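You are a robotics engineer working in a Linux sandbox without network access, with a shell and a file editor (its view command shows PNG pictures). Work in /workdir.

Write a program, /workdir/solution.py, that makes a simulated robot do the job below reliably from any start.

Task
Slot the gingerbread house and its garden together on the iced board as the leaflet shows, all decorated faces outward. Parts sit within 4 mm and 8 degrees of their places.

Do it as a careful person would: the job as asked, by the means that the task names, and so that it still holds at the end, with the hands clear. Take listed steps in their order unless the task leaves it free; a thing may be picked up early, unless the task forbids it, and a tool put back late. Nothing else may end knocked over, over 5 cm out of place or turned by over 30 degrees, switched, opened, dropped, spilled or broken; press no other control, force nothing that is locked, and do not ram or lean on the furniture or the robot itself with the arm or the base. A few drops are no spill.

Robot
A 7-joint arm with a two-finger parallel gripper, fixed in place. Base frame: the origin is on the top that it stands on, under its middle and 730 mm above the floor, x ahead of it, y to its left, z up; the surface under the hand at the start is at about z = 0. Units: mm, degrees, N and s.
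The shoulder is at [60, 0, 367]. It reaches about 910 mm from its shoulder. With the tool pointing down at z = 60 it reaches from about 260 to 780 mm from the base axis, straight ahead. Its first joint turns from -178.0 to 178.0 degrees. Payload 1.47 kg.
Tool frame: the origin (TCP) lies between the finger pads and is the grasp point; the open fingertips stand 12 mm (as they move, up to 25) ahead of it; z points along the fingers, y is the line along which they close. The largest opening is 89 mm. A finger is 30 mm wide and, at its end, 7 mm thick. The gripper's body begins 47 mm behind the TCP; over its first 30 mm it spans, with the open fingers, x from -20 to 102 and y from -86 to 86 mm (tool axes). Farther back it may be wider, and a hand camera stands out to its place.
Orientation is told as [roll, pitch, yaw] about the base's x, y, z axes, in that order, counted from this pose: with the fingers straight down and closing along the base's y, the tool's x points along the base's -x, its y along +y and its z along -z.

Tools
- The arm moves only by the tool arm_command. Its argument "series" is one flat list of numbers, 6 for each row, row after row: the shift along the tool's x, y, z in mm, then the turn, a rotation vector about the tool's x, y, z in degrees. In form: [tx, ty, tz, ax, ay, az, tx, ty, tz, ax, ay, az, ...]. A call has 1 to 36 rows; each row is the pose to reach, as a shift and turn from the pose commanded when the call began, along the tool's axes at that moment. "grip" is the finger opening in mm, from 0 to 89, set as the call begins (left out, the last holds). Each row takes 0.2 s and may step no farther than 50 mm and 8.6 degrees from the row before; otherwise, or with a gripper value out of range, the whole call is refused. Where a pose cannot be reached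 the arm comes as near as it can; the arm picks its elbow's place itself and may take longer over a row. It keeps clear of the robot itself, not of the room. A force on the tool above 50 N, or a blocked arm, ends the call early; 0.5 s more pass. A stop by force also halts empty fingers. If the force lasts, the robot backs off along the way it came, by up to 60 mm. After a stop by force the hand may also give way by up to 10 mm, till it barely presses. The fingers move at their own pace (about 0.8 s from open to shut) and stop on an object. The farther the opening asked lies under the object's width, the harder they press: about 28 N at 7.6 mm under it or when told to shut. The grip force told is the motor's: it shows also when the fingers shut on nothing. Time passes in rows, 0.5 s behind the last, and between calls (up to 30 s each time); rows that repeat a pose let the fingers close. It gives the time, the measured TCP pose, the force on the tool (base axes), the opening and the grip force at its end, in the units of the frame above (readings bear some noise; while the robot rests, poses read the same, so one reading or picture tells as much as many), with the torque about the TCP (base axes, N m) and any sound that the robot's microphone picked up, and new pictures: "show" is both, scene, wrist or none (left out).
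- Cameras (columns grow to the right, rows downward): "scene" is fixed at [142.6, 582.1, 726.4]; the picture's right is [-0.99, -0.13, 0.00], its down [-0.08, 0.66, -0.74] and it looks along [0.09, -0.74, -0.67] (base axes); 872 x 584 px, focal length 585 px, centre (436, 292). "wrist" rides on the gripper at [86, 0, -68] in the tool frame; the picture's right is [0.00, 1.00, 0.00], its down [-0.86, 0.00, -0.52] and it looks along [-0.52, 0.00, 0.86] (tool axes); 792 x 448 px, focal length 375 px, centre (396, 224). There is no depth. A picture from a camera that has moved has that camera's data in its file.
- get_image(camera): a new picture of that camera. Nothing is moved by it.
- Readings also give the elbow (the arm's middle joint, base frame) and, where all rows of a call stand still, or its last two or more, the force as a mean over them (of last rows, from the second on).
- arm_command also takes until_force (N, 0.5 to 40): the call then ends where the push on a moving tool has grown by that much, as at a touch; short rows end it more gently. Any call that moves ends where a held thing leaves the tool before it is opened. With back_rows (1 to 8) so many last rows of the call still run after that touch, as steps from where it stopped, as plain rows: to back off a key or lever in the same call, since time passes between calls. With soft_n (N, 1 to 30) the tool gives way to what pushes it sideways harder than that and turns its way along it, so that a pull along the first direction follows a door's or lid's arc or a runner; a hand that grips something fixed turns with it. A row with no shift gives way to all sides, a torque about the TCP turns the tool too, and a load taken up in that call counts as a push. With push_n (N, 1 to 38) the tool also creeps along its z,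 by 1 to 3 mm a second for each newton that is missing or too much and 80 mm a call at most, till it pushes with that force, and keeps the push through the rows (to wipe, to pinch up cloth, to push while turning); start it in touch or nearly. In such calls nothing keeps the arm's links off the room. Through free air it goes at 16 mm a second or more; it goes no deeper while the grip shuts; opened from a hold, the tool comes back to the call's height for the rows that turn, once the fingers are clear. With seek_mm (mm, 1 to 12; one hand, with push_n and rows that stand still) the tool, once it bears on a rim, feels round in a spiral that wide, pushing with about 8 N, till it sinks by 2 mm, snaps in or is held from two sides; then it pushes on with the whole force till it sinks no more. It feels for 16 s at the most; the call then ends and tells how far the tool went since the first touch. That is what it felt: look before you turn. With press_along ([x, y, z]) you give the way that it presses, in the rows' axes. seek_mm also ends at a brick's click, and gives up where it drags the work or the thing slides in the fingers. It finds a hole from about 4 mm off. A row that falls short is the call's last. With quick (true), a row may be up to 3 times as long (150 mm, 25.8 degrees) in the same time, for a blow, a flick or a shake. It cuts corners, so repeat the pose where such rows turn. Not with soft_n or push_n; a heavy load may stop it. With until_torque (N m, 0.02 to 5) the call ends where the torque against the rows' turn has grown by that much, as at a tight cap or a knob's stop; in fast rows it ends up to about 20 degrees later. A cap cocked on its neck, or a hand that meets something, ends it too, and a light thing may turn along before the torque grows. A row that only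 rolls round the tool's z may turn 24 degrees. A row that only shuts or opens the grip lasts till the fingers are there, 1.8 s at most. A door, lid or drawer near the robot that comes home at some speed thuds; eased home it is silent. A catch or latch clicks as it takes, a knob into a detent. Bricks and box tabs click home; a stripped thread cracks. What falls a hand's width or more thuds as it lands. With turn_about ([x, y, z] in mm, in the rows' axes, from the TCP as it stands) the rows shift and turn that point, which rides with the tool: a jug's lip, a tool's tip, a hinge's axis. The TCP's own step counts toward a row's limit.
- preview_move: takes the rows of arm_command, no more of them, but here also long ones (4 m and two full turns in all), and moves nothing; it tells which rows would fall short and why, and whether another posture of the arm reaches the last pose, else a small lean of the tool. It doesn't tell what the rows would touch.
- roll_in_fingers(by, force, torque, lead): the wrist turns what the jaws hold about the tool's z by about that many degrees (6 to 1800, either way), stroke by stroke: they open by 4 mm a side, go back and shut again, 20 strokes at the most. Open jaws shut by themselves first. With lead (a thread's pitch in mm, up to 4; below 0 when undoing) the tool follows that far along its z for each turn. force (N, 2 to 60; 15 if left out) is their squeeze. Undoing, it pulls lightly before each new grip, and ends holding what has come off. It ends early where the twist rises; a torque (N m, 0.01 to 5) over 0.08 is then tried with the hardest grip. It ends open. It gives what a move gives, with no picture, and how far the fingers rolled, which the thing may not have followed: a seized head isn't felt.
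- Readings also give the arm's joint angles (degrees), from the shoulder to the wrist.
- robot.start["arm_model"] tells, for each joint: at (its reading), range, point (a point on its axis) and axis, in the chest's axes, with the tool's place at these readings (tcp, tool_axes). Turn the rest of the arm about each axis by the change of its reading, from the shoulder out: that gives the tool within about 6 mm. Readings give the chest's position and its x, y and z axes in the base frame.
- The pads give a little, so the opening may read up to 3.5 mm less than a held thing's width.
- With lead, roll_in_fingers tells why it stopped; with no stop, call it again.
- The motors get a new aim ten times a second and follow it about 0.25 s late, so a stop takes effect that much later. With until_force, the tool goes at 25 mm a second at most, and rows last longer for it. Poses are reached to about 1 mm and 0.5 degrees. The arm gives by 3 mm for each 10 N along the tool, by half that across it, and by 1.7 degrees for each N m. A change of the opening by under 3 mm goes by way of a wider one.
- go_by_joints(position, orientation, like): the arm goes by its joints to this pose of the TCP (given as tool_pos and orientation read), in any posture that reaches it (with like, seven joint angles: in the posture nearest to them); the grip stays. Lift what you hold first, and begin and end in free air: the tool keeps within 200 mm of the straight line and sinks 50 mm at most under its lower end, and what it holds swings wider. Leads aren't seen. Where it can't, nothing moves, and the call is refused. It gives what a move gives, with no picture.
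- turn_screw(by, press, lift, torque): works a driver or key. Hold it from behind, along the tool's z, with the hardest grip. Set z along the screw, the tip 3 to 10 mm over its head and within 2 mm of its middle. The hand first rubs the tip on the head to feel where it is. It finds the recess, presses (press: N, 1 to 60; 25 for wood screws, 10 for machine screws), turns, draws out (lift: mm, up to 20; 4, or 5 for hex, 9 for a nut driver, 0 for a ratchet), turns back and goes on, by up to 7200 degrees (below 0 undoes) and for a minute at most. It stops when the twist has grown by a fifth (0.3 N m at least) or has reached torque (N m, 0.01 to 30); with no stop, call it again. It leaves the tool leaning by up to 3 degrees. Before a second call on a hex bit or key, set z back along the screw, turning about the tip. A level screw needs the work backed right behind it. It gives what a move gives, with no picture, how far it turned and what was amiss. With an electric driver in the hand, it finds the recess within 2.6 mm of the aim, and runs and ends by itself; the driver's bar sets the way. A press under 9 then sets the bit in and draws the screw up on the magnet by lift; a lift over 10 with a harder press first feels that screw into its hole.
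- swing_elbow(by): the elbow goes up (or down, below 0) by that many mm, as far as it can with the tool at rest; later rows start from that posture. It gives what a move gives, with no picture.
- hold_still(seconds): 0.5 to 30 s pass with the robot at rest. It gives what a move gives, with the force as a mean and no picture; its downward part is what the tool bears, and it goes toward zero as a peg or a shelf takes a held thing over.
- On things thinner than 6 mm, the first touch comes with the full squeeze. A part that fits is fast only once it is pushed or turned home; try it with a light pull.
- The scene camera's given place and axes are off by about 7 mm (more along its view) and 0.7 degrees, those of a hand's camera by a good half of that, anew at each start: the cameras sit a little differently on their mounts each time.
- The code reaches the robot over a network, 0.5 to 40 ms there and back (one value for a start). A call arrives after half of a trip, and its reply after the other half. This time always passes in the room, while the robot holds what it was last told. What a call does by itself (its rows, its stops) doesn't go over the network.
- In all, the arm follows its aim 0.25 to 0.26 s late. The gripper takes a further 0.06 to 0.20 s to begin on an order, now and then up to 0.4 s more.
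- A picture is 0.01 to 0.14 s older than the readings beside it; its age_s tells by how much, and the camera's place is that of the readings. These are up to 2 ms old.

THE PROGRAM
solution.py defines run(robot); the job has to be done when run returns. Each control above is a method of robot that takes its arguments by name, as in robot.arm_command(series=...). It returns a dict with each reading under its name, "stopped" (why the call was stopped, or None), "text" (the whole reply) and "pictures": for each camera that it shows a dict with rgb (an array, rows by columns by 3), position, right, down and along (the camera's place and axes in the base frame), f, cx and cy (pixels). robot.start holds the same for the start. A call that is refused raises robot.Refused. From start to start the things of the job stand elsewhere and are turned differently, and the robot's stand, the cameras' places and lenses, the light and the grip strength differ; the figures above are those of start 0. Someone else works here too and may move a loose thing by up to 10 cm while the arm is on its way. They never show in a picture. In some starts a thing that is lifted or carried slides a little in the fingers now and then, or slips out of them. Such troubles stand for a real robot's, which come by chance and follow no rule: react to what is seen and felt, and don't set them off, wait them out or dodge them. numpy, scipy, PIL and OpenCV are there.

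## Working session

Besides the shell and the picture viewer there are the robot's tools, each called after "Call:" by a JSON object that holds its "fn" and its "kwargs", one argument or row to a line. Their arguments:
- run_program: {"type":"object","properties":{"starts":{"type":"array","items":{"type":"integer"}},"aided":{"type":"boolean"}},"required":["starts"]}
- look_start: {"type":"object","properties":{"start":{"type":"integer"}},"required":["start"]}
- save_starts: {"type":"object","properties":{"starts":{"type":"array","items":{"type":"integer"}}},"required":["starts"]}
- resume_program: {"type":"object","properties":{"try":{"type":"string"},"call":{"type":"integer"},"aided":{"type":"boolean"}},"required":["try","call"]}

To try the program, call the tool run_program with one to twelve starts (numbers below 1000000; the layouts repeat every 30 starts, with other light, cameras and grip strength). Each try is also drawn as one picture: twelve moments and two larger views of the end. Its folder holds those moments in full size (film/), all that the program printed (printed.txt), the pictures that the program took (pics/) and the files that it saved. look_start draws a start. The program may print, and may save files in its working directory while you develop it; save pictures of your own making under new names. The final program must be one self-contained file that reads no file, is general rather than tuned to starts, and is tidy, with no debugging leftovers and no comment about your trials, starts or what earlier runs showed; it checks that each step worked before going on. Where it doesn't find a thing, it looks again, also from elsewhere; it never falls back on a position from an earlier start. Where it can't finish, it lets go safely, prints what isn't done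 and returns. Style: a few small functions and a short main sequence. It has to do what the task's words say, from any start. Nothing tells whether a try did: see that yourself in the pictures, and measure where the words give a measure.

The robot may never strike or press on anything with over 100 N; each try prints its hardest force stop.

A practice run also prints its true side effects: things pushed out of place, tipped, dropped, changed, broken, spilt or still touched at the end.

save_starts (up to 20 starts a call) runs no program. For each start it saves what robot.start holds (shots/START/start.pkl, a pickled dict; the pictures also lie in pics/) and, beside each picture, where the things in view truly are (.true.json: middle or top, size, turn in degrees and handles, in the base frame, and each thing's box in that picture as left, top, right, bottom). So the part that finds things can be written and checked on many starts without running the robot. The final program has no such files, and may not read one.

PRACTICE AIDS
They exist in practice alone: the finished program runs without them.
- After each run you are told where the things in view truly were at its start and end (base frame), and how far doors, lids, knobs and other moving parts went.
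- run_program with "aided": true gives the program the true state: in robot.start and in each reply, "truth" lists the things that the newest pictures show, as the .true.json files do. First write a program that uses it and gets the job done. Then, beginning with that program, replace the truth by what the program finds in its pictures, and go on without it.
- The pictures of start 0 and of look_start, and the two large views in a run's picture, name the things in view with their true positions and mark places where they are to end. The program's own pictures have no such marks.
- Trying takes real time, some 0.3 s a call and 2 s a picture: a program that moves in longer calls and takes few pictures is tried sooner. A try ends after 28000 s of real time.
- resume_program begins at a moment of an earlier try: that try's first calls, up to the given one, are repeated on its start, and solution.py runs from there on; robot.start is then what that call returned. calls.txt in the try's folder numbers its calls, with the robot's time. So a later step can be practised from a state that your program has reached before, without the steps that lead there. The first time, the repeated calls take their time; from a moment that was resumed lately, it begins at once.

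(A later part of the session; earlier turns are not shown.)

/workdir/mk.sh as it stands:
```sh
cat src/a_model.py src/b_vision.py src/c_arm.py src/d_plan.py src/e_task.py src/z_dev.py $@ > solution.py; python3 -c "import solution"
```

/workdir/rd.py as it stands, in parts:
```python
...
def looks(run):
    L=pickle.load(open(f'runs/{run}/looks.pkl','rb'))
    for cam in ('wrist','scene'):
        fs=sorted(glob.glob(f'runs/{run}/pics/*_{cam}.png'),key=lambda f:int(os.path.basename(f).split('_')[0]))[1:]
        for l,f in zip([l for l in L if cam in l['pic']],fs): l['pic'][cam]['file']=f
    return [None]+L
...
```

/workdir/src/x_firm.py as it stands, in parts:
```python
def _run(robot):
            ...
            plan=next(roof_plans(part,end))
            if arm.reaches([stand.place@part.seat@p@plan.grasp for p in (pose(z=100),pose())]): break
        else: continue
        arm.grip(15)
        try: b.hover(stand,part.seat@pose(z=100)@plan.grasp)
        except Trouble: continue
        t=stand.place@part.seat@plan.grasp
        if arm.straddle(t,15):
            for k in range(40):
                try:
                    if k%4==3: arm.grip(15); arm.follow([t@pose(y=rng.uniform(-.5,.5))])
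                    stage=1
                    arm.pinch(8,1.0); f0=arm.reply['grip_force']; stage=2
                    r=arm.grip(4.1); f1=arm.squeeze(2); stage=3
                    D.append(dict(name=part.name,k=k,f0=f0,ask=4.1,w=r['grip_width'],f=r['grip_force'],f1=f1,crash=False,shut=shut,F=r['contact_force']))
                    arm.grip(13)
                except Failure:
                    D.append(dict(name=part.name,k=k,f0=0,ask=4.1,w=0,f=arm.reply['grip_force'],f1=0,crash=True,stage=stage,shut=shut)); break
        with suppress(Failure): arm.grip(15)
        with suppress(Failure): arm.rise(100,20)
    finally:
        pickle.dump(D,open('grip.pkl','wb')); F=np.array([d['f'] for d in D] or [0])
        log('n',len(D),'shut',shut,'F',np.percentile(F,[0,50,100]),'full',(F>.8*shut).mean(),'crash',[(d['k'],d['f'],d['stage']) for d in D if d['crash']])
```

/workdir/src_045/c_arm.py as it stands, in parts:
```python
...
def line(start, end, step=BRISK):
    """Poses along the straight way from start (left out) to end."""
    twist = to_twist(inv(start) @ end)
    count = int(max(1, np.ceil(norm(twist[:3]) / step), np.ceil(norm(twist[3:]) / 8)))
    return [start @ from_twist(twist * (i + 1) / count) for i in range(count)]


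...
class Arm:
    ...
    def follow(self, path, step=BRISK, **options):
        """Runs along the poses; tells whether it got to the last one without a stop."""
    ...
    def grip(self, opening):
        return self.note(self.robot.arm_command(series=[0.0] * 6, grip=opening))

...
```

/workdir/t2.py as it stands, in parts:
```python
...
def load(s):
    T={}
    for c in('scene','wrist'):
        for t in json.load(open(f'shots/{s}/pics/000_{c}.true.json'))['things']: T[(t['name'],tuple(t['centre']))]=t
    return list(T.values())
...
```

Call:
{"fn": "run_program", "kwargs": {
  "starts": [1,6,7,14,64,85,218,234,17,20]
}}

```text
start 1: the program ran to its end; ended at 1049 s after 1042 calls; force stops 0; side effects: none; picture: runs/046_start1/film.png
truly, at the start (base frame, mm): iced board middle [278.0, 28.0, 10.0], turned -88.0 degrees; ridge biscuit middle [276.0, -286.0, 36.0], turned -87.0 degrees; door gable middle [291.0, 312.0, 63.0], turned -92.0 degrees; chimney biscuit middle [137.0, -380.0, 36.0], turned -87.0 degrees; gingerbread man middle [175.0, -207.0, 44.0], turned -87.0 degrees; snowman biscuit middle [180.0, -292.0, 45.0], turned -87.0 degrees; wall biscuit middle [135.0, 317.0, 43.0], turned -92.0 degrees; roof biscuit middle [213.0, 314.0, 56.0], turned -92.0 degrees; forked tree biscuit middle [185.0, -377.0, 47.0], turned -87.0 degrees; pointed tree biscuit middle [223.0, -204.0, 51.0], turned -87.0 degrees; fence biscuit middle [127.0, -210.0, 30.0], turned -87.0 degrees; wall biscuit middle [174.0, 316.0, 43.0], turned -92.0 degrees; roof biscuit middle [252.0, 313.0, 56.0], turned -92.0 degrees; forked tree biscuit middle [233.0, -374.0, 47.0], turned -87.0 degrees; pointed tree biscuit middle [228.0, -289.0, 51.0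], turned -87.0 degrees; fence biscuit middle [132.0, -295.0, 30.0], turned -87.0 degrees
truly, at the end (base frame, mm): iced board middle [278.0, 28.0, 10.0], turned -88.0 degrees; ridge biscuit middle [276.0, -286.0, 36.0], turned -87.0 degrees; door gable middle [291.0, 312.0, 63.0], turned -92.0 degrees; window gable middle [330.0, 310.0, 63.0], turned -92.0 degrees; chimney biscuit middle [137.0, -380.0, 36.0], turned -87.0 degrees; gingerbread man middle [175.0, -207.0, 44.0], turned -87.0 degrees; snowman biscuit middle [180.0, -292.0, 45.0], turned -87.0 degrees; wall biscuit middle [135.0, 317.0, 43.0], turned -92.0 degrees; roof biscuit middle [213.0, 314.0, 56.0], turned -92.0 degrees; forked tree biscuit middle [185.0, -377.0, 47.0], turned -87.0 degrees; pointed tree biscuit middle [223.0, -204.0, 51.0], turned -87.0 degrees; fence biscuit middle [127.0, -210.0, 30.0], turned -87.0 degrees; wall biscuit middle [174.0, 316.0, 43.0], turned -92.0 degrees; roof biscuit middle [251.0, 314.0, 56.0], turned -92.0 degrees; forked tree biscuit middle [233.0, -374.0, 47.0], turned -87.0 degrees; pointed tree biscuit middle [228.0, -289.0, 51.0], turned -87.0 degrees
cpu 7 clock 1048.5 last: 1048.5 c1041 #13 n 80 shut 14.93 F [7.70 16.00 17.20] full 0.56 crash []

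start 6: the program ran to its end; ended at 108 s after 81 calls; force stops 0; side effects: ginger roof2 broken; picture: runs/046_start6/film.png
truly, at the start (base frame, mm): iced board middle [251.0, 251.0, 10.0], turned -88.0 degrees; ridge biscuit middle [393.0, -129.0, 36.0], turned -101.0 degrees; door gable middle [363.0, 533.0, 63.0], turned -93.0 degrees; window gable middle [402.0, 531.0, 63.0], turned -93.0 degrees; chimney biscuit middle [235.0, -184.0, 36.0], turned -101.0 degrees; gingerbread man middle [316.0, -27.0, 44.0], turned -101.0 degrees; snowman biscuit middle [299.0, -110.0, 45.0], turned -101.0 degrees; wall biscuit middle [207.0, 541.0, 43.0], turned -93.0 degrees; roof biscuit middle [285.0, 537.0, 56.0], turned -93.0 degrees; forked tree biscuit middle [282.0, -193.0, 47.0], turned -101.0 degrees; pointed tree biscuit middle [363.0, -36.0, 51.0], turned -101.0 degrees; fence biscuit middle [269.0, -17.0, 30.0], turned -101.0 degrees; wall biscuit middle [246.0, 539.0, 43.0], turned -93.0 degrees; roof biscuit middle [324.0, 535.0, 56.0], turned -93.0 degrees; forked tree biscuit middle [329.0, -203.0, 47.0], turned -101.0 degrees; pointed tree biscuit middle [346.0, -120.0, 51.0], turned -101.0 degrees
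truly, at the end (base frame, mm): iced board middle [251.0, 251.0, 10.0], turned -88.0 degrees; ridge biscuit middle [393.0, -129.0, 36.0], turned -101.0 degrees; door gable middle [407.0, 520.0, 63.0], turned -108.0 degrees; window gable middle [436.0, 512.0, 63.0], turned -108.0 degrees; chimney biscuit middle [235.0, -184.0, 36.0], turned -101.0 degrees; gingerbread man middle [316.0, -27.0, 44.0], turned -101.0 degrees; snowman biscuit middle [299.0, -110.0, 45.0], turned -101.0 degrees; wall biscuit middle [262.0, 569.0, 45.0], turned -108.0 degrees; roof biscuit middle [325.0, 547.0, 56.0], turned -108.0 degrees; forked tree biscuit middle [282.0, -193.0, 47.0], turned -101.0 degrees; pointed tree biscuit middle [363.0, -36.0, 51.0], turned -101.0 degrees; fence biscuit middle [269.0, -17.0, 30.0], turned -101.0 degrees; wall biscuit middle [296.0, 557.0, 44.0], turned -108.0 degrees; roof biscuit middle [3650.0, 7950.0, -60680.0], turned -93.0 degrees; forked tree biscuit middle [329.0, -203.0, 47.0], turned -101.0 degrees; pointed tree biscuit middle [346.0, -120.0, 51.0], turned -101.0 degrees
cpu 8 clock 108.1 last:  108.1 c80 #15 n 1 shut 15.83 F [0.10 0.10 0.10] full 0.00 crash [[0 0.10 2]]

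start 7: the program ran to its end; ended at 904 s after 897 calls; force stops 0; side effects: none; picture: runs/046_start7/film.png
truly, at the start (base frame, mm): iced board middle [262.0, 235.0, 10.0], turned -98.0 degrees; ridge biscuit middle [324.0, -82.0, 36.0], turned -67.0 degrees; door gable middle [282.0, 534.0, 63.0], turned -103.0 degrees; window gable middle [320.0, 525.0, 63.0], turned -103.0 degrees; chimney biscuit middle [224.0, -217.0, 36.0], turned -67.0 degrees; gingerbread man middle [203.0, -41.0, 44.0], turned -67.0 degrees; snowman biscuit middle [236.0, -120.0, 45.0], turned -67.0 degrees; wall biscuit middle [130.0, 570.0, 43.0], turned -103.0 degrees; roof biscuit middle [206.0, 552.0, 56.0], turned -103.0 degrees; forked tree biscuit middle [269.0, -198.0, 47.0], turned -67.0 degrees; pointed tree biscuit middle [247.0, -23.0, 51.0], turned -67.0 degrees; wall biscuit middle [168.0, 561.0, 43.0], turned -103.0 degrees; roof biscuit middle [244.0, 543.0, 56.0], turned -103.0 degrees; forked tree biscuit middle [313.0, -179.0, 47.0], turned -67.0 degrees; pointed tree biscuit middle [280.0, -101.0, 51.0], turned -67.0 degrees; fence biscuit middle [192.0, -138.0, 30.0], turned -67.0 degrees
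truly, at the end (base frame, mm): iced board middle [262.0, 235.0, 10.0], turned -98.0 degrees; ridge biscuit middle [324.0, -82.0, 36.0], turned -67.0 degrees; door gable middle [283.0, 534.0, 63.0], turned -103.0 degrees; window gable middle [321.0, 525.0, 63.0], turned -103.0 degrees; chimney biscuit middle [224.0, -217.0, 36.0], turned -67.0 degrees; gingerbread man middle [203.0, -41.0, 44.0], turned -67.0 degrees; snowman biscuit middle [236.0, -120.0, 45.0], turned -67.0 degrees; wall biscuit middle [131.0, 569.0, 43.0], turned -103.0 degrees; roof biscuit middle [206.0, 550.0, 56.0], turned -103.0 degrees; forked tree biscuit middle [269.0, -198.0, 47.0], turned -67.0 degrees; pointed tree biscuit middle [247.0, -23.0, 51.0], turned -67.0 degrees; wall biscuit middle [169.0, 560.0, 43.0], turned -103.0 degrees; roof biscuit middle [244.0, 541.0, 56.0], turned -104.0 degrees; forked tree biscuit middle [313.0, -179.0, 47.0], turned -67.0 degrees; pointed tree biscuit middle [280.0, -101.0, 51.0], turned -67.0 degrees; fence biscuit middle [192.0, -138.0, 30.0], turned -67.0 degrees
cpu 7 clock 904.4 last:  904.4 c896 #13 n 80 shut 15.13 F [7.30 15.50 16.40] full 0.69 crash []

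start 14: the program ran to its end; ended at 959 s after 948 calls; force stops 0; side effects: none; picture: runs/046_start14/film.png
truly, at the start (base frame, mm): iced board middle [241.0, 220.0, 10.0], turned -91.0 degrees; ridge biscuit middle [395.0, -92.0, 36.0], turned -90.0 degrees; door gable middle [386.0, 526.0, 63.0], turned -98.0 degrees; window gable middle [425.0, 520.0, 63.0], turned -98.0 degrees; chimney biscuit middle [250.0, -176.0, 36.0], turned -90.0 degrees; gingerbread man middle [299.0, -7.0, 44.0], turned -90.0 degrees; snowman biscuit middle [299.0, -92.0, 45.0], turned -90.0 degrees; wall biscuit middle [232.0, 548.0, 43.0], turned -98.0 degrees; roof biscuit middle [309.0, 537.0, 56.0], turned -98.0 degrees; forked tree biscuit middle [298.0, -177.0, 47.0], turned -90.0 degrees; pointed tree biscuit middle [347.0, -7.0, 51.0], turned -90.0 degrees; fence biscuit middle [251.0, -6.0, 30.0], turned -90.0 degrees; wall biscuit middle [270.0, 542.0, 43.0], turned -98.0 degrees; roof biscuit middle [347.0, 531.0, 56.0], turned -98.0 degrees; forked tree biscuit middle [346.0, -177.0, 47.0], turned -90.0 degrees; pointed tree biscuit middle [347.0, -92.0, 51.0], turned -90.0 degrees
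truly, at the end (base frame, mm): iced board middle [241.0, 220.0, 10.0], turned -91.0 degrees; door gable middle [386.0, 526.0, 63.0], turned -98.0 degrees; window gable middle [425.0, 520.0, 63.0], turned -98.0 degrees; chimney biscuit middle [250.0, -176.0, 36.0], turned -90.0 degrees; wall biscuit middle [232.0, 548.0, 43.0], turned -98.0 degrees; roof biscuit middle [310.0, 536.0, 56.0], turned -98.0 degrees; wall biscuit middle [270.0, 542.0, 43.0], turned -98.0 degrees; roof biscuit middle [348.0, 530.0, 56.0], turned -98.0 degrees; large biscuit holder middle [328.0, 534.0, 9.0], turned -98.0 degrees; white pillar middle [228.0, 707.0, 60.0], turned -90.0 degrees; white pillar middle [172.0, 707.0, 60.0], turned -90.0 degrees; gingerbread house leaflet middle [571.0, 304.0, 133.0], turned -90.0 degrees; pillar holder middle [200.0, 737.0, 25.0], turned -90.0 degrees; white pillar middle [228.0, 767.0, 60.0], turned -90.0 degrees; chocolate plaque middle [172.0, 767.0, 62.0], turned -90.0 degrees
cpu 8 clock 959.0 last:  959.0 c947 #13 n 80 shut 16.07 F [7.10 15.50 16.50] full 0.55 crash []

start 64: the program ran to its end; ended at 904 s after 887 calls; force stops 0; side effects: none; picture: runs/046_start64/film.png
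truly, at the start (base frame, mm): iced board middle [248.0, 240.0, 10.0], turned -88.0 degrees; ridge biscuit middle [386.0, -117.0, 36.0], turned -104.0 degrees; door gable middle [328.0, 560.0, 63.0], turned -90.0 degrees; window gable middle [367.0, 560.0, 63.0], turned -90.0 degrees; chimney biscuit middle [225.0, -163.0, 36.0], turned -104.0 degrees; gingerbread man middle [314.0, -11.0, 44.0], turned -104.0 degrees; snowman biscuit middle [293.0, -93.0, 45.0], turned -104.0 degrees; wall biscuit middle [172.0, 560.0, 43.0], turned -90.0 degrees; roof biscuit middle [250.0, 560.0, 56.0], turned -90.0 degrees; forked tree biscuit middle [272.0, -175.0, 47.0], turned -104.0 degrees; pointed tree biscuit middle [361.0, -22.0, 51.0], turned -104.0 degrees; fence biscuit middle [268.0, 1.0, 30.0], turned -104.0 degrees; wall biscuit middle [211.0, 560.0, 43.0], turned -90.0 degrees; roof biscuit middle [289.0, 560.0, 56.0], turned -90.0 degrees; forked tree biscuit middle [318.0, -187.0, 47.0], turned -104.0 degrees; pointed tree biscuit middle [340.0, -105.0, 51.0], turned -104.0 degrees
truly, at the end (base frame, mm): iced board middle [248.0, 240.0, 10.0], turned -88.0 degrees; ridge biscuit middle [386.0, -117.0, 36.0], turned -104.0 degrees; door gable middle [328.0, 560.0, 63.0], turned -90.0 degrees; window gable middle [367.0, 560.0, 63.0], turned -90.0 degrees; chimney biscuit middle [225.0, -163.0, 36.0], turned -104.0 degrees; gingerbread man middle [314.0, -11.0, 44.0], turned -104.0 degrees; snowman biscuit middle [293.0, -93.0, 45.0], turned -104.0 degrees; wall biscuit middle [172.0, 560.0, 43.0], turned -90.0 degrees; roof biscuit middle [251.0, 559.0, 56.0], turned -90.0 degrees; forked tree biscuit middle [272.0, -175.0, 47.0], turned -104.0 degrees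; pointed tree biscuit middle [361.0, -22.0, 51.0], turned -104.0 degrees; fence biscuit middle [268.0, 1.0, 30.0], turned -104.0 degrees; wall biscuit middle [211.0, 560.0, 43.0], turned -90.0 degrees; roof biscuit middle [289.0, 559.0, 56.0], turned -90.0 degrees; forked tree biscuit middle [318.0, -187.0, 47.0], turned -104.0 degrees; pointed tree biscuit middle [340.0, -105.0, 51.0], turned -104.0 degrees
cpu 7 clock 904.4 last:  904.4 c886 #13 n 80 shut 14.50 F [8.10 15.70 16.30] full 0.76 crash []

start 85: the program ran to its end; ended at 951 s after 912 calls; force stops 0; side effects: none; picture: runs/046_start85/film.png
truly, at the start (base frame, mm): iced board middle [261.0, -4.0, 10.0], turned -85.0 degrees; ridge biscuit middle [213.0, -325.0, 36.0], turned -79.0 degrees; door gable middle [318.0, 304.0, 63.0], turned -88.0 degrees; window gable middle [357.0, 306.0, 63.0], turned -88.0 degrees; chimney biscuit middle [88.0, -436.0, 36.0], turned -79.0 degrees; gingerbread man middle [103.0, -260.0, 44.0], turned -79.0 degrees; snowman biscuit middle [119.0, -344.0, 45.0], turned -79.0 degrees; wall biscuit middle [162.0, 299.0, 43.0], turned -88.0 degrees; roof biscuit middle [240.0, 302.0, 56.0], turned -88.0 degrees; forked tree biscuit middle [135.0, -427.0, 47.0], turned -79.0 degrees; pointed tree biscuit middle [150.0, -251.0, 51.0], turned -79.0 degrees; fence biscuit middle [56.0, -269.0, 30.0], turned -79.0 degrees; wall biscuit middle [201.0, 300.0, 43.0], turned -88.0 degrees; roof biscuit middle [279.0, 303.0, 56.0], turned -88.0 degrees; forked tree biscuit middle [182.0, -418.0, 47.0], turned -79.0 degrees; pointed tree biscuit middle [166.0, -335.0, 51.0], turned -79.0 degrees
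truly, at the end (base frame, mm): iced board middle [261.0, -4.0, 10.0], turned -85.0 degrees; ridge biscuit middle [213.0, -325.0, 36.0], turned -79.0 degrees; door gable middle [318.0, 304.0, 63.0], turned -88.0 degrees; window gable middle [357.0, 306.0, 63.0], turned -88.0 degrees; chimney biscuit middle [88.0, -436.0, 36.0], turned -79.0 degrees; gingerbread man middle [103.0, -260.0, 44.0], turned -79.0 degrees; snowman biscuit middle [119.0, -344.0, 45.0], turned -79.0 degrees; wall biscuit middle [162.0, 299.0, 43.0], turned -88.0 degrees; roof biscuit middle [240.0, 301.0, 56.0], turned -88.0 degrees; forked tree biscuit middle [135.0, -427.0, 47.0], turned -79.0 degrees; pointed tree biscuit middle [150.0, -251.0, 51.0], turned -79.0 degrees; fence biscuit middle [56.0, -269.0, 30.0], turned -79.0 degrees; wall biscuit middle [201.0, 300.0, 43.0], turned -88.0 degrees; roof biscuit middle [279.0, 303.0, 56.0], turned -88.0 degrees; forked tree biscuit middle [182.0, -418.0, 47.0], turned -79.0 degrees; pointed tree biscuit middle [166.0, -335.0, 51.0], turned -79.0 degrees
cpu 7 clock 951.3 last:  951.3 c911 #13 n 80 shut 18.03 F [11.80 16.20 17.60] full 0.64 crash []

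start 218: the program ran to its end; ended at 1012 s after 984 calls; force stops 0; side effects: none; picture: runs/046_start218/film.png
truly, at the start (base frame, mm): iced board middle [252.0, 331.0, 10.0], turned -83.0 degrees; ridge biscuit middle [373.0, 4.0, 36.0], turned -76.0 degrees; door gable middle [305.0, 662.0, 63.0], turned -93.0 degrees; window gable middle [344.0, 660.0, 63.0], turned -93.0 degrees; chimney biscuit middle [253.0, -113.0, 36.0], turned -76.0 degrees; gingerbread man middle [260.0, 64.0, 44.0], turned -76.0 degrees; snowman biscuit middle [280.0, -19.0, 45.0], turned -76.0 degrees; wall biscuit middle [149.0, 669.0, 43.0], turned -93.0 degrees; roof biscuit middle [227.0, 665.0, 56.0], turned -93.0 degrees; forked tree biscuit middle [300.0, -101.0, 47.0], turned -76.0 degrees; pointed tree biscuit middle [307.0, 75.0, 51.0], turned -76.0 degrees; fence biscuit middle [213.0, 53.0, 30.0], turned -76.0 degrees; wall biscuit middle [188.0, 667.0, 43.0], turned -93.0 degrees; roof biscuit middle [266.0, 663.0, 56.0], turned -93.0 degrees; forked tree biscuit middle [346.0, -90.0, 47.0], turned -76.0 degrees; pointed tree biscuit middle [327.0, -7.0, 51.0], turned -76.0 degrees
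truly, at the end (base frame, mm): iced board middle [252.0, 331.0, 10.0], turned -83.0 degrees; ridge biscuit middle [373.0, 4.0, 36.0], turned -76.0 degrees; door gable middle [305.0, 662.0, 63.0], turned -93.0 degrees; window gable middle [344.0, 660.0, 63.0], turned -93.0 degrees; chimney biscuit middle [253.0, -113.0, 36.0], turned -76.0 degrees; gingerbread man middle [260.0, 64.0, 44.0], turned -76.0 degrees; snowman biscuit middle [280.0, -19.0, 45.0], turned -76.0 degrees; wall biscuit middle [149.0, 669.0, 43.0], turned -93.0 degrees; roof biscuit middle [227.0, 666.0, 56.0], turned -93.0 degrees; forked tree biscuit middle [300.0, -101.0, 47.0], turned -76.0 degrees; pointed tree biscuit middle [307.0, 75.0, 51.0], turned -76.0 degrees; fence biscuit middle [213.0, 53.0, 30.0], turned -76.0 degrees; wall biscuit middle [188.0, 667.0, 43.0], turned -93.0 degrees; roof biscuit middle [267.0, 662.0, 56.0], turned -93.0 degrees; forked tree biscuit middle [346.0, -90.0, 47.0], turned -76.0 degrees; pointed tree biscuit middle [327.0, -7.0, 51.0], turned -76.0 degrees
cpu 7 clock 1012.1 last: 1012.1 c983 #13 n 80 shut 16.37 F [6.60 14.80 15.70] full 0.64 crash []

start 234: the program ran to its end; ended at 974 s after 933 calls; force stops 0; side effects: none; picture: runs/046_start234/film.png
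truly, at the start (base frame, mm): iced board middle [266.0, 342.0, 10.0], turned -86.0 degrees; ridge biscuit middle [404.0, -7.0, 36.0], turned -86.0 degrees; door gable middle [271.0, 638.0, 63.0], turned -83.0 degrees; window gable middle [309.0, 643.0, 63.0], turned -83.0 degrees; chimney biscuit middle [267.0, -103.0, 36.0], turned -86.0 degrees; gingerbread man middle [302.0, 70.0, 44.0], turned -86.0 degrees; snowman biscuit middle [309.0, -15.0, 45.0], turned -86.0 degrees; wall biscuit middle [116.0, 621.0, 43.0], turned -83.0 degrees; roof biscuit middle [193.0, 630.0, 56.0], turned -83.0 degrees; forked tree biscuit middle [315.0, -99.0, 47.0], turned -86.0 degrees; pointed tree biscuit middle [350.0, 74.0, 51.0], turned -86.0 degrees; fence biscuit middle [254.0, 66.0, 30.0], turned -86.0 degrees; wall biscuit middle [154.0, 625.0, 43.0], turned -83.0 degrees; roof biscuit middle [232.0, 634.0, 56.0], turned -83.0 degrees; forked tree biscuit middle [363.0, -96.0, 47.0], turned -86.0 degrees; pointed tree biscuit middle [357.0, -11.0, 51.0], turned -86.0 degrees
truly, at the end (base frame, mm): iced board middle [266.0, 342.0, 10.0], turned -86.0 degrees; ridge biscuit middle [404.0, -7.0, 36.0], turned -86.0 degrees; door gable middle [271.0, 638.0, 63.0], turned -83.0 degrees; window gable middle [309.0, 643.0, 63.0], turned -83.0 degrees; chimney biscuit middle [267.0, -103.0, 36.0], turned -86.0 degrees; gingerbread man middle [302.0, 70.0, 44.0], turned -86.0 degrees; snowman biscuit middle [309.0, -15.0, 45.0], turned -86.0 degrees; wall biscuit middle [116.0, 621.0, 43.0], turned -83.0 degrees; roof biscuit middle [193.0, 628.0, 56.0], turned -84.0 degrees; forked tree biscuit middle [315.0, -99.0, 47.0], turned -86.0 degrees; pointed tree biscuit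 middle [350.0, 74.0, 51.0], turned -86.0 degrees; fence biscuit middle [254.0, 66.0, 30.0], turned -86.0 degrees; wall biscuit middle [154.0, 625.0, 43.0], turned -83.0 degrees; roof biscuit middle [232.0, 634.0, 56.0], turned -83.0 degrees; forked tree biscuit middle [363.0, -96.0, 47.0], turned -86.0 degrees; pointed tree biscuit middle [357.0, -11.0, 51.0], turned -86.0 degrees
cpu 7 clock 973.7 last:  973.7 c932 #13 n 80 shut 18.13 F [10.30 16.10 17.00] full 0.64 crash []

start 17: the program ran to its end; ended at 978 s after 964 calls; force stops 0; side effects: none; picture: runs/046_start17/film.png
truly, at the start (base frame, mm): iced board middle [405.0, 73.0, 10.0], turned -139.0 degrees; ridge biscuit middle [287.0, -291.0, 36.0], turned -119.0 degrees; door gable middle [689.0, 231.0, 63.0], turned -135.0 degrees; window gable middle [717.0, 203.0, 63.0], turned -135.0 degrees; chimney biscuit middle [120.0, -295.0, 36.0], turned -119.0 degrees; gingerbread man middle [245.0, -170.0, 44.0], turned -119.0 degrees; snowman biscuit middle [203.0, -244.0, 45.0], turned -119.0 degrees; wall biscuit middle [579.0, 342.0, 43.0], turned -135.0 degrees; roof biscuit middle [634.0, 286.0, 56.0], turned -135.0 degrees; forked tree biscuit middle [162.0, -318.0, 47.0], turned -119.0 degrees; pointed tree biscuit middle [287.0, -194.0, 51.0], turned -119.0 degrees; fence biscuit middle [203.0, -146.0, 30.0], turned -119.0 degrees; wall biscuit middle [607.0, 314.0, 43.0], turned -135.0 degrees; roof biscuit middle [662.0, 259.0, 56.0], turned -135.0 degrees; forked tree biscuit middle [203.0, -342.0, 47.0], turned -119.0 degrees; pointed tree biscuit middle [245.0, -268.0, 51.0], turned -119.0 degrees
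truly, at the end (base frame, mm): iced board middle [405.0, 73.0, 10.0], turned -139.0 degrees; door gable middle [689.0, 231.0, 63.0], turned -135.0 degrees; window gable middle [717.0, 203.0, 63.0], turned -135.0 degrees; chimney biscuit middle [120.0, -295.0, 36.0], turned -119.0 degrees; wall biscuit middle [579.0, 342.0, 43.0], turned -135.0 degrees; roof biscuit middle [633.0, 285.0, 56.0], turned -135.0 degrees; fence biscuit middle [203.0, -146.0, 30.0], turned -119.0 degrees; wall biscuit middle [607.0, 314.0, 43.0], turned -135.0 degrees; roof biscuit middle [661.0, 257.0, 56.0], turned -135.0 degrees; fence biscuit middle [161.0, -221.0, 30.0], turned -119.0 degrees; large biscuit holder middle [648.0, 272.0, 9.0], turned -135.0 degrees; white pillar middle [732.0, 409.0, 60.0], turned -135.0 degrees; white pillar middle [692.0, 449.0, 60.0], turned -135.0 degrees; pillar holder middle [733.0, 450.0, 25.0], turned -135.0 degrees; gingerbread house leaflet middle [705.0, -99.0, 133.0], turned -137.0 degrees
cpu 7 clock 977.7 last:  977.7 c963 #13 n 80 shut 18.37 F [8.20 16.90 17.90] full 0.64 crash []

start 20: the program ran to its end; ended at 116 s after 97 calls; force stops 0; side effects: ginger roof1 broken; ginger roof2 broken; picture: runs/046_start20/film.png
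truly, at the start (base frame, mm): iced board middle [253.0, 230.0, 10.0], turned -84.0 degrees; ridge biscuit middle [359.0, -170.0, 36.0], turned -120.0 degrees; door gable middle [262.0, 520.0, 63.0], turned -90.0 degrees; window gable middle [301.0, 520.0, 63.0], turned -90.0 degrees; chimney biscuit middle [192.0, -172.0, 36.0], turned -120.0 degrees; gingerbread man middle [318.0, -49.0, 44.0], turned -120.0 degrees; snowman biscuit middle [276.0, -122.0, 45.0], turned -120.0 degrees; wall biscuit middle [106.0, 520.0, 43.0], turned -90.0 degrees; roof biscuit middle [184.0, 520.0, 56.0], turned -90.0 degrees; forked tree biscuit middle [233.0, -196.0, 47.0], turned -120.0 degrees; pointed tree biscuit middle [360.0, -73.0, 51.0], turned -120.0 degrees; fence biscuit middle [277.0, -25.0, 30.0], turned -120.0 degrees; wall biscuit middle [145.0, 520.0, 43.0], turned -90.0 degrees; roof biscuit middle [223.0, 520.0, 56.0], turned -90.0 degrees; forked tree biscuit middle [275.0, -220.0, 47.0], turned -120.0 degrees; pointed tree biscuit middle [317.0, -146.0, 51.0], turned -120.0 degrees
truly, at the end (base frame, mm): iced board middle [253.0, 230.0, 10.0], turned -84.0 degrees; ridge biscuit middle [359.0, -170.0, 36.0], turned -120.0 degrees; door gable middle [262.0, 520.0, 63.0], turned -90.0 degrees; window gable middle [301.0, 520.0, 63.0], turned -90.0 degrees; chimney biscuit middle [192.0, -172.0, 36.0], turned -120.0 degrees; gingerbread man middle [318.0, -49.0, 44.0], turned -120.0 degrees; wall biscuit middle [106.0, 520.0, 43.0], turned -90.0 degrees; roof biscuit middle [2650.0, 7950.0, -60680.0], turned -90.0 degrees; forked tree biscuit middle [233.0, -196.0, 47.0], turned -120.0 degrees; pointed tree biscuit middle [360.0, -73.0, 51.0], turned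 -120.0 degrees; fence biscuit middle [277.0, -25.0, 30.0], turned -120.0 degrees; wall biscuit middle [145.0, 520.0, 43.0], turned -90.0 degrees; roof biscuit middle [3650.0, 7950.0, -60680.0], turned -90.0 degrees; large biscuit holder middle [204.0, 520.0, 9.0], turned -90.0 degrees; white pillar middle [172.0, 707.0, 60.0], turned -90.0 degrees; white pillar middle [228.0, 707.0, 60.0], turned -90.0 degrees
cpu 5 clock 115.8 last:  115.8 c96 #13 n 2 shut 21.87 F [18.50 19.70 20.90] full 1.00 crash [[0 20.90 2] [0 18.50 2]]
```

```bash
cd /workdir && python3 - <<'E'
import pickle,numpy as np
for s in (1,14,218,85):
    D=pickle.load(open(f'runs/046_start{s}/grip.pkl','rb'))
    print(s,' '.join('%s%.0f>%.0f>%.0f/%.1f'%('| ' if d['k']%4==3 else '',d['f0'],d['f'],2*d['f1']-d['f'],d['w']) for d in D[:48]))
for s in (14,137):
    D=pickle.load(open(f'runs/018_start{s}/grip.pkl','rb'))
    names=[]
    for d in D:
        if d['name'] not in names: names.append(d['name'])
    for n in names:
        E=[d for d in D if d['name']==n]
        print(s,n,len(E),' '.join('%.1f:%.0f/%.1f'%(d['ask'],d['f'],d['dt']) for d in E[:14]))
E
```

```text
1 2>9>8/8.0 3>16>16/8.0 2>17>16/8.0 | 4>17>16/7.9 3>17>17/8.2 1>16>16/8.1 3>8>8/7.9 | 2>8>8/8.2 3>17>17/7.9 1>17>16/7.8 2>16>16/8.1 | 2>17>16/8.1 2>17>16/8.4 2>17>16/8.0 3>8>9/7.7 | 2>9>9/8.0 4>16>17/7.8 2>8>8/8.3 2>8>8/8.3 | 2>8>8/8.0 2>8>8/8.2 3>17>17/8.2 2>8>9/8.1 | 2>16>17/8.2 4>17>16/8.1 2>8>8/7.9 2>8>8/8.0 | 1>9>9/8.2 3>17>17/8.1 3>17>16/7.9 4>17>17/8.1 | 2>16>16/8.0 2>8>8/8.0 3>16>17/8.1 3>16>16/7.8 | 3>8>8/8.3 1>8>8/8.2 2>8>8/8.2 1>8>8/7.8 | 2>8>8/7.7 1>9>8/7.9 1>16>17/8.0 2>8>8/8.0 | 3>17>17/7.8 2>8>8/8.0 3>16>17/8.3 2>17>18/8.1 | 2>8>8/7.9
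14 3>8>8/8.1 3>16>16/8.1 1>10>9/8.0 | 2>16>16/8.3 2>16>16/7.9 2>10>10/8.2 3>16>16/7.8 | 3>10>10/7.6 2>16>16/8.1 3>15>16/7.9 2>10>10/7.9 | 2>10>10/8.0 3>16>16/8.1 2>16>16/8.1 2>15>16/8.1 | 1>16>15/8.0 3>16>16/8.0 2>16>15/8.3 2>9>9/8.3 | 2>16>16/8.1 2>16>16/7.9 1>9>9/8.0 3>16>16/7.7 | 2>10>10/7.8 3>16>16/8.0 3>7>8/7.7 1>9>9/8.0 | 1>10>10/8.0 3>16>15/8.2 2>10>10/8.0 2>16>15/7.9 | 3>16>16/8.0 2>16>16/7.8 3>16>15/8.1 2>10>10/7.9 | 3>16>16/8.1 2>16>16/8.0 1>10>9/8.0 3>10>10/8.1 | 2>10>10/7.8 2>10>10/8.1 1>8>8/7.9 3>16>16/7.9 | 2>10>9/7.8 3>16>16/7.7 2>10>10/7.9 2>10>10/7.9 | 1>16>15/8.1
218 2>8>8/8.1 3>15>15/7.8 2>15>15/8.2 | 3>15>15/7.8 2>15>15/8.0 2>15>15/8.1 3>15>14/8.0 | 2>14>14/8.0 2>8>7/7.8 3>7>8/7.8 3>15>15/7.8 | 1>15>15/8.2 2>7>8/7.9 2>8>8/8.2 2>15>16/8.1 | 3>15>16/8.0 2>15>15/7.9 2>15>15/8.1 3>15>15/8.0 | 3>15>15/8.1 3>16>15/8.2 1>7>8/8.0 1>7>7/8.1 | 2>15>15/8.0 2>8>8/7.7 3>15>15/7.9 2>8>7/7.8 | 1>15>15/7.9 2>8>8/7.9 1>9>8/8.0 3>8>7/8.0 | 2>15>15/8.0 2>15>15/7.9 2>7>7/8.1 3>16>15/8.3 | 3>15>15/7.8 3>8>7/7.9 2>8>7/7.7 3>15>15/7.9 | 3>16>16/7.9 2>7>7/8.2 2>8>7/8.1 2>7>8/8.2 | 1>15>15/7.9 2>15>14/7.9 2>15>15/7.9 2>15>15/8.0 | 3>16>15/7.9
85 2>16>16/8.2 2>16>16/8.4 2>12>12/7.9 | 2>13>13/8.0 2>16>16/7.9 2>16>16/8.4 1>16>17/8.0 | 2>16>16/8.0 3>12>12/7.9 3>16>16/8.0 2>16>16/8.0 | 2>12>12/7.9 3>13>13/8.0 3>17>16/8.1 2>17>17/7.9 | 3>12>13/7.9 2>16>16/8.1 2>12>12/7.9 3>12>13/7.8 | 3>16>16/8.0 2>12>12/7.9 3>16>16/8.3 1>16>16/8.0 | 2>12>13/8.1 3>17>17/7.8 2>16>16/7.9 2>17>17/8.1 | 3>17>16/8.0 3>16>17/8.1 1>16>16/8.3 2>17>16/7.9 | 2>16>16/8.0 2>16>16/7.7 3>17>16/8.0 2>12>12/7.8 | 2>17>17/7.9 2>16>16/7.9 1>12>13/7.9 2>13>12/8.1 | 3>16>17/8.2 2>17>16/7.9 1>12>12/8.1 3>17>17/7.9 | 2>16>17/8.1 1>17>18/8.0 2>16>16/7.9 1>12>13/8.2 | 2>17>16/7.9
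14 air 40 4.6:0/0.9 4.6:0/1.0 5.2:0/1.1 4.1:0/1.3 5.2:0/1.4 4.5:0/0.9 5.3:0/1.4 5.0:0/0.9 4.8:0/1.1 4.2:0/0.9 4.2:0/0.9 5.4:0/1.4 4.1:0/0.9 4.1:0/1.1
14 window gable 300 4.2:8/1.1 5.3:6/1.4 4.3:8/0.9 5.7:5/1.1 6.6:4/1.1 4.9:17/0.9 6.4:16/1.3 6.3:5/0.9 5.3:16/1.1 4.4:9/1.1 4.9:7/0.7 4.8:17/1.1 5.7:5/1.1 5.0:17/1.1
137 air 40 4.4:0/1.5 4.1:0/1.0 4.9:0/0.9 5.0:0/0.9 4.2:0/0.9 4.8:0/1.0 4.5:0/0.9 4.0:0/0.9 4.6:0/1.1 5.1:0/1.2 4.8:0/1.1 4.7:0/0.9 5.0:0/1.2 5.3:0/1.0
137 window gable 30 6.5:3/0.9 6.3:5/0.9 4.4:11/1.2 4.4:10/1.1 4.2:12/0.9 4.1:12/1.4 6.3:6/0.9 5.6:6/0.9 4.6:9/1.2 4.1:11/0.9 6.1:6/1.1 6.4:7/1.2 4.7:11/0.9 6.2:4/1.5
137 door gable 41 5.7:5/1.2 4.8:8/1.3 5.6:6/1.2 5.5:5/1.3 4.1:14/2.0 4.6:11/1.2 4.0:11/1.1 5.4:22/0.9 4.6:12/1.1 5.1:8/1.4 4.2:11/1.7 4.9:11/1.1 6.1:6/1.1 5.8:6/1.1
137 right roof 10 5.4:8/0.9 4.2:10/1.5 6.3:7/0.9 4.9:8/1.9 5.4:8/1.2 5.4:6/1.1 4.5:11/0.9 5.6:8/1.2 6.5:6/1.3 5.1:0/1.3
137 left roof 13 4.7:20/1.1 5.1:8/1.3 4.8:8/1.6 6.0:6/0.9 4.6:11/0.9 4.3:12/1.1 4.3:22/1.1 5.3:8/1.2 5.3:8/1.6 5.4:6/1.1 6.0:6/0.9 5.9:6/1.1 4.7:22/1.2
137 right wall 206 4.3:22/0.9 6.0:4/0.9 4.5:11/1.2 5.8:7/0.9 4.7:11/1.6 6.2:20/1.4 5.8:4/0.9 4.7:22/1.1 5.5:22/1.1 5.9:4/1.0 5.8:6/0.9 6.6:21/1.3 4.5:8/0.9 4.5:9/0.9
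```

```bash
cd /workdir && python3 - <<'E'
import pickle,numpy as np
L=pickle.load(open('runs/045_start218/looks.pkl','rb'))
print([(i+1,L[i]['grip']) for i in range(50,62)])
import matplotlib
E
python3 - <<'E'
import pickle,numpy as np,cv2
im=np.full((900,1200,3),255,np.uint8)
for j,s in enumerate((14,137,107)):
    D=pickle.load(open(f'/workdir/runs/018_start{s}/grip.pkl','rb'))
    y0=290+300*j
    for a in range(4,8): cv2.line(im,(int((a-3.8)*190),y0),(int((a-3.8)*190),y0-280),(220,220,220))
    for d in D:
        if d['name']=='air':
            cv2.circle(im,(int((d['ask']-3.8)*190),int(y0-d['w']*30)),2,(0,160,0),-1)
        else:
            full=d['f']>.85*d['shut']
            cv2.circle(im,(int((d['ask']-3.8)*190),int(y0-d['f']*12)),5 if d['crash'] else 2,(0,0,255) if d['crash'] else (0,0,0),-1)
            cv2.circle(im,(600+int((d['ask']-3.8)*190),int(y0-(d['pre']-7)*12)),3,(0,0,255) if full else (200,100,0),-1)
cv2.imwrite('/workdir/v/a.png',im)
E
```

```text
[(51, 7.8), (52, 7.8), (53, 8.4), (54, 8.4), (55, 8.4), (56, 8.3), (57, 7.9), (58, 7.9), (59, 7.9), (60, 7.9), (61, 7.9), (62, 7.9)]Traceback (most recent call last):
  File "<stdin>", line 4, in <module>
ModuleNotFoundError: No module named 'matplotlib'
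```

View /workdir/v/a.png

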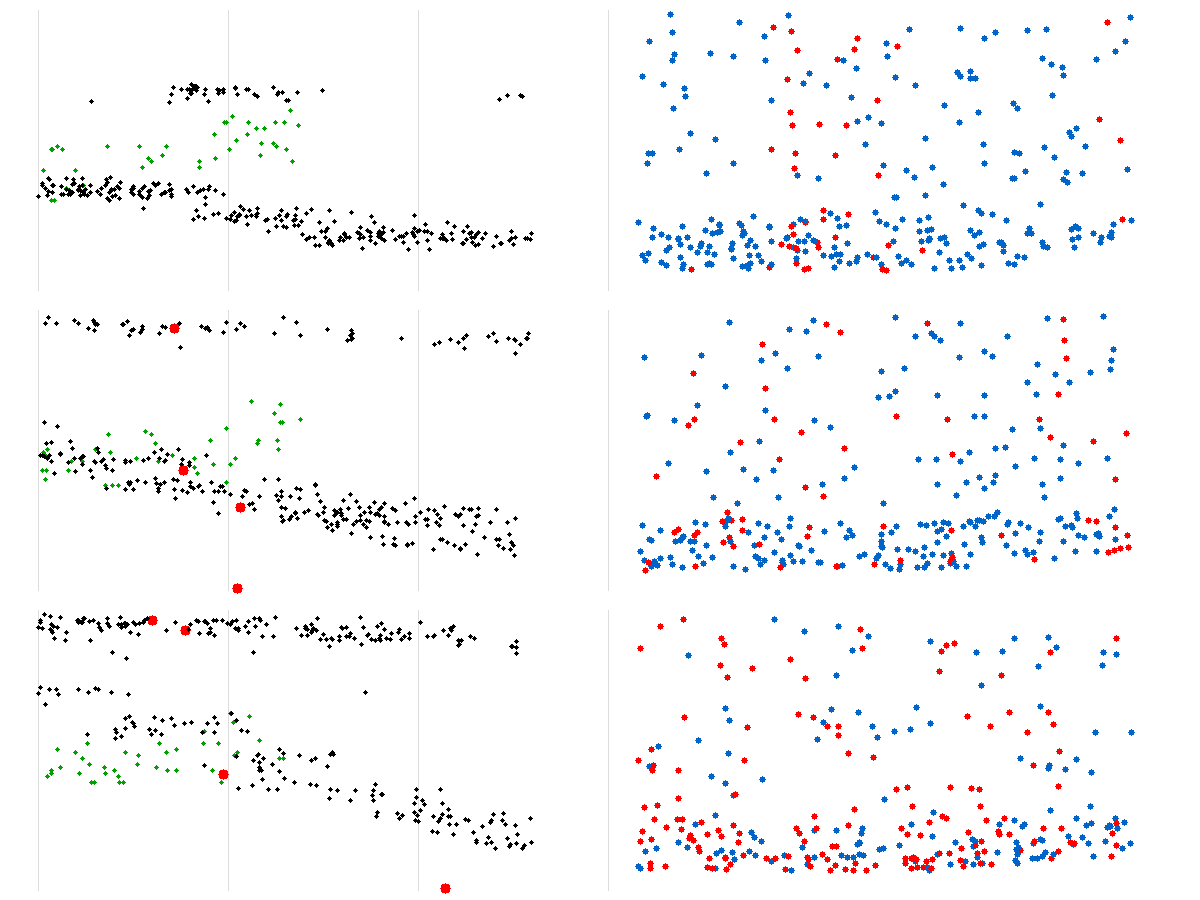

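```bash
cd /workdir && cat > t61.py <<'E'
import glob,re,sys
for f in sorted(glob.glob(sys.argv[1])):
    out=[];cur=None
    for l in open(f):
        if ' plan 0' in l: cur=[l.split()[3][0]] if 'roof' in l else None; out+= [cur] if cur else []
        elif cur is not None:
            w=l.split()
            if ' grasp' in l: cur.append('F'+w[-1][:3])
            if ' leg' in l: cur.append('%.0f'%-float(w[-2])); rad=w[5]
            if ' droop' in l and len(cur)<14: cur.append('r%s>%.0f'%(rad,-float(w[-1])))
    print(f.split('/')[1][9:],' | '.join(' '.join(c) for c in out if len(c)>2)[:150])
E
python3 t61.py 'runs/04[05]*/log.txt'
```

```text
211 r F4.4 1 1 1 1 2 r480>2 | l F3.8 F4.9 0 1 1 1 2 2 r474>2
212 r F4.3 1 1 1 1 3 r487>2 | l F3.8 F4.6 0 1 0 1 1 2 r476>2
213 r F4.5 1 2 2 2 3 r486>3 | l F3.5 F4.4 1 1 1 2 3 4 r461>3
214 r F4.4 1 1 2 2 2 r549>2 | l F3.3 F4.3 2 2 2 1 2 2 2 r471>2
215 r F3.9 -0 0 0 1 r471>2 | l F3.3 F4.7 0 0 0 0 1 1 2 r447>2
216 r F4.4 5 6 6 7 r558>7 | l F3.4 F4.0 3 4 4 4 4 5 5 r478>5
218 r F3.9 11 11 12 12 13 r620>14 | l F3.6 9 10 10 11 13 r224>13
222 r F4.4 -0 0 0 -0 0 r550>0 | l F3.3 F4.5 1 1 1 0 1 2 r477>2
227 r F4.4 6 7 7 7 r577>7
228 r F4.3 0 -0 -0 0 r453>0 | l F3.4 F4.3 1 1 1 1 1 1 2 r468>2
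230 r F4.6 0 0 1 1 2 r549>2 | l F3.7 F4.3 0 -0 0 1 1 2 r480>2
234 r F3.7 10 11 11 12 r631>12 | l F3.7 8 9 9 10 12 r244>12
218 r F3.4 10 11 11 12 13 r618>14 | l F3.6 13 13 15 15 17 r224>17 r224>23 r224>23 r224>23 r224>24 r224>23 0 0
220 r F4.6 -0 0 0 -0 -0 r446>0 | l F3.9 F4.2 -0 -0 -0 -0 -0 1 r476>1
222 r F4.5 0 0 0 0 0 r549>1 | l F3.3 F4.4 0 0 0 -0 0 1 r479>2
223 r F4.3 F4.2 2 2 3 3 4 r467>4 | l F4.3 2 2 2 2 3 r298>4
227 r F4.3 2 1 2 2 r575>2 | l F4.6 F4.4 1 2 2 2 2 2 3 r478>2
229 r F3.9 4 4 5 5 6 r603>6 | l F3.8 F3.7 3 4 4 5 5 6 r532>7
232 r F4.8 -0 -0 -0 -0 2 r503>3 | l F3.6 F4.4 4 4 4 5 5 7 r463>6
233 r F5.1 0 0 0 2 r468>1 | l F3.1 F4.4 2 2 2 1 2 2 4 r484>4
234 r F3.4 8 10 10 11 24 -0 -0 14
235 r F4.4 -0 0 1 1 1 r453>1 | l F3.6 F4.2 0 -0 0 -0 0 2 r463>2
237 r F4.1 2 2 2 2 2 r477>2 | l F3.1 F4.5 3 3 4 4 5 6 r476>6
238 r F3.9 F4.7 -0 -0 0 0 1 1 1 1 2 r502>1 | l F4.3 0 1 2 r511>1
```

```bash
cd /workdir && python3 - <<'E'
s=open('src/x_firm.py').read()
a=s.index("            for k in range(40):"); b=s.index("        with suppress(Failure): arm.grip(15)")
s=s[:a]+'''            for k in range(144):
                ask=(7.25,7.15,7.05,6.95,6.8,6.6,6.3,6.0)[k%8]
                try:
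                    if k%9==8: arm.grip(15); arm.follow([t])
                    r=arm.grip(ask)
                    D.append(dict(name=part.name,k=k,ask=ask,w=r['grip_width'],f=r['grip_force'],crash=False,shut=shut))
                    arm.grip(rng.uniform(12,14))
                except Failure:
                    D.append(dict(name=part.name,k=k,ask=ask,w=0,f=arm.reply['grip_force'],crash=True,stage=ask,shut=shut)); break
'''+s[b:]
open('src/x_firm2.py','w').write(s)
E
sh mk.sh src/x_firm2.py
```

```text
(no output)
```

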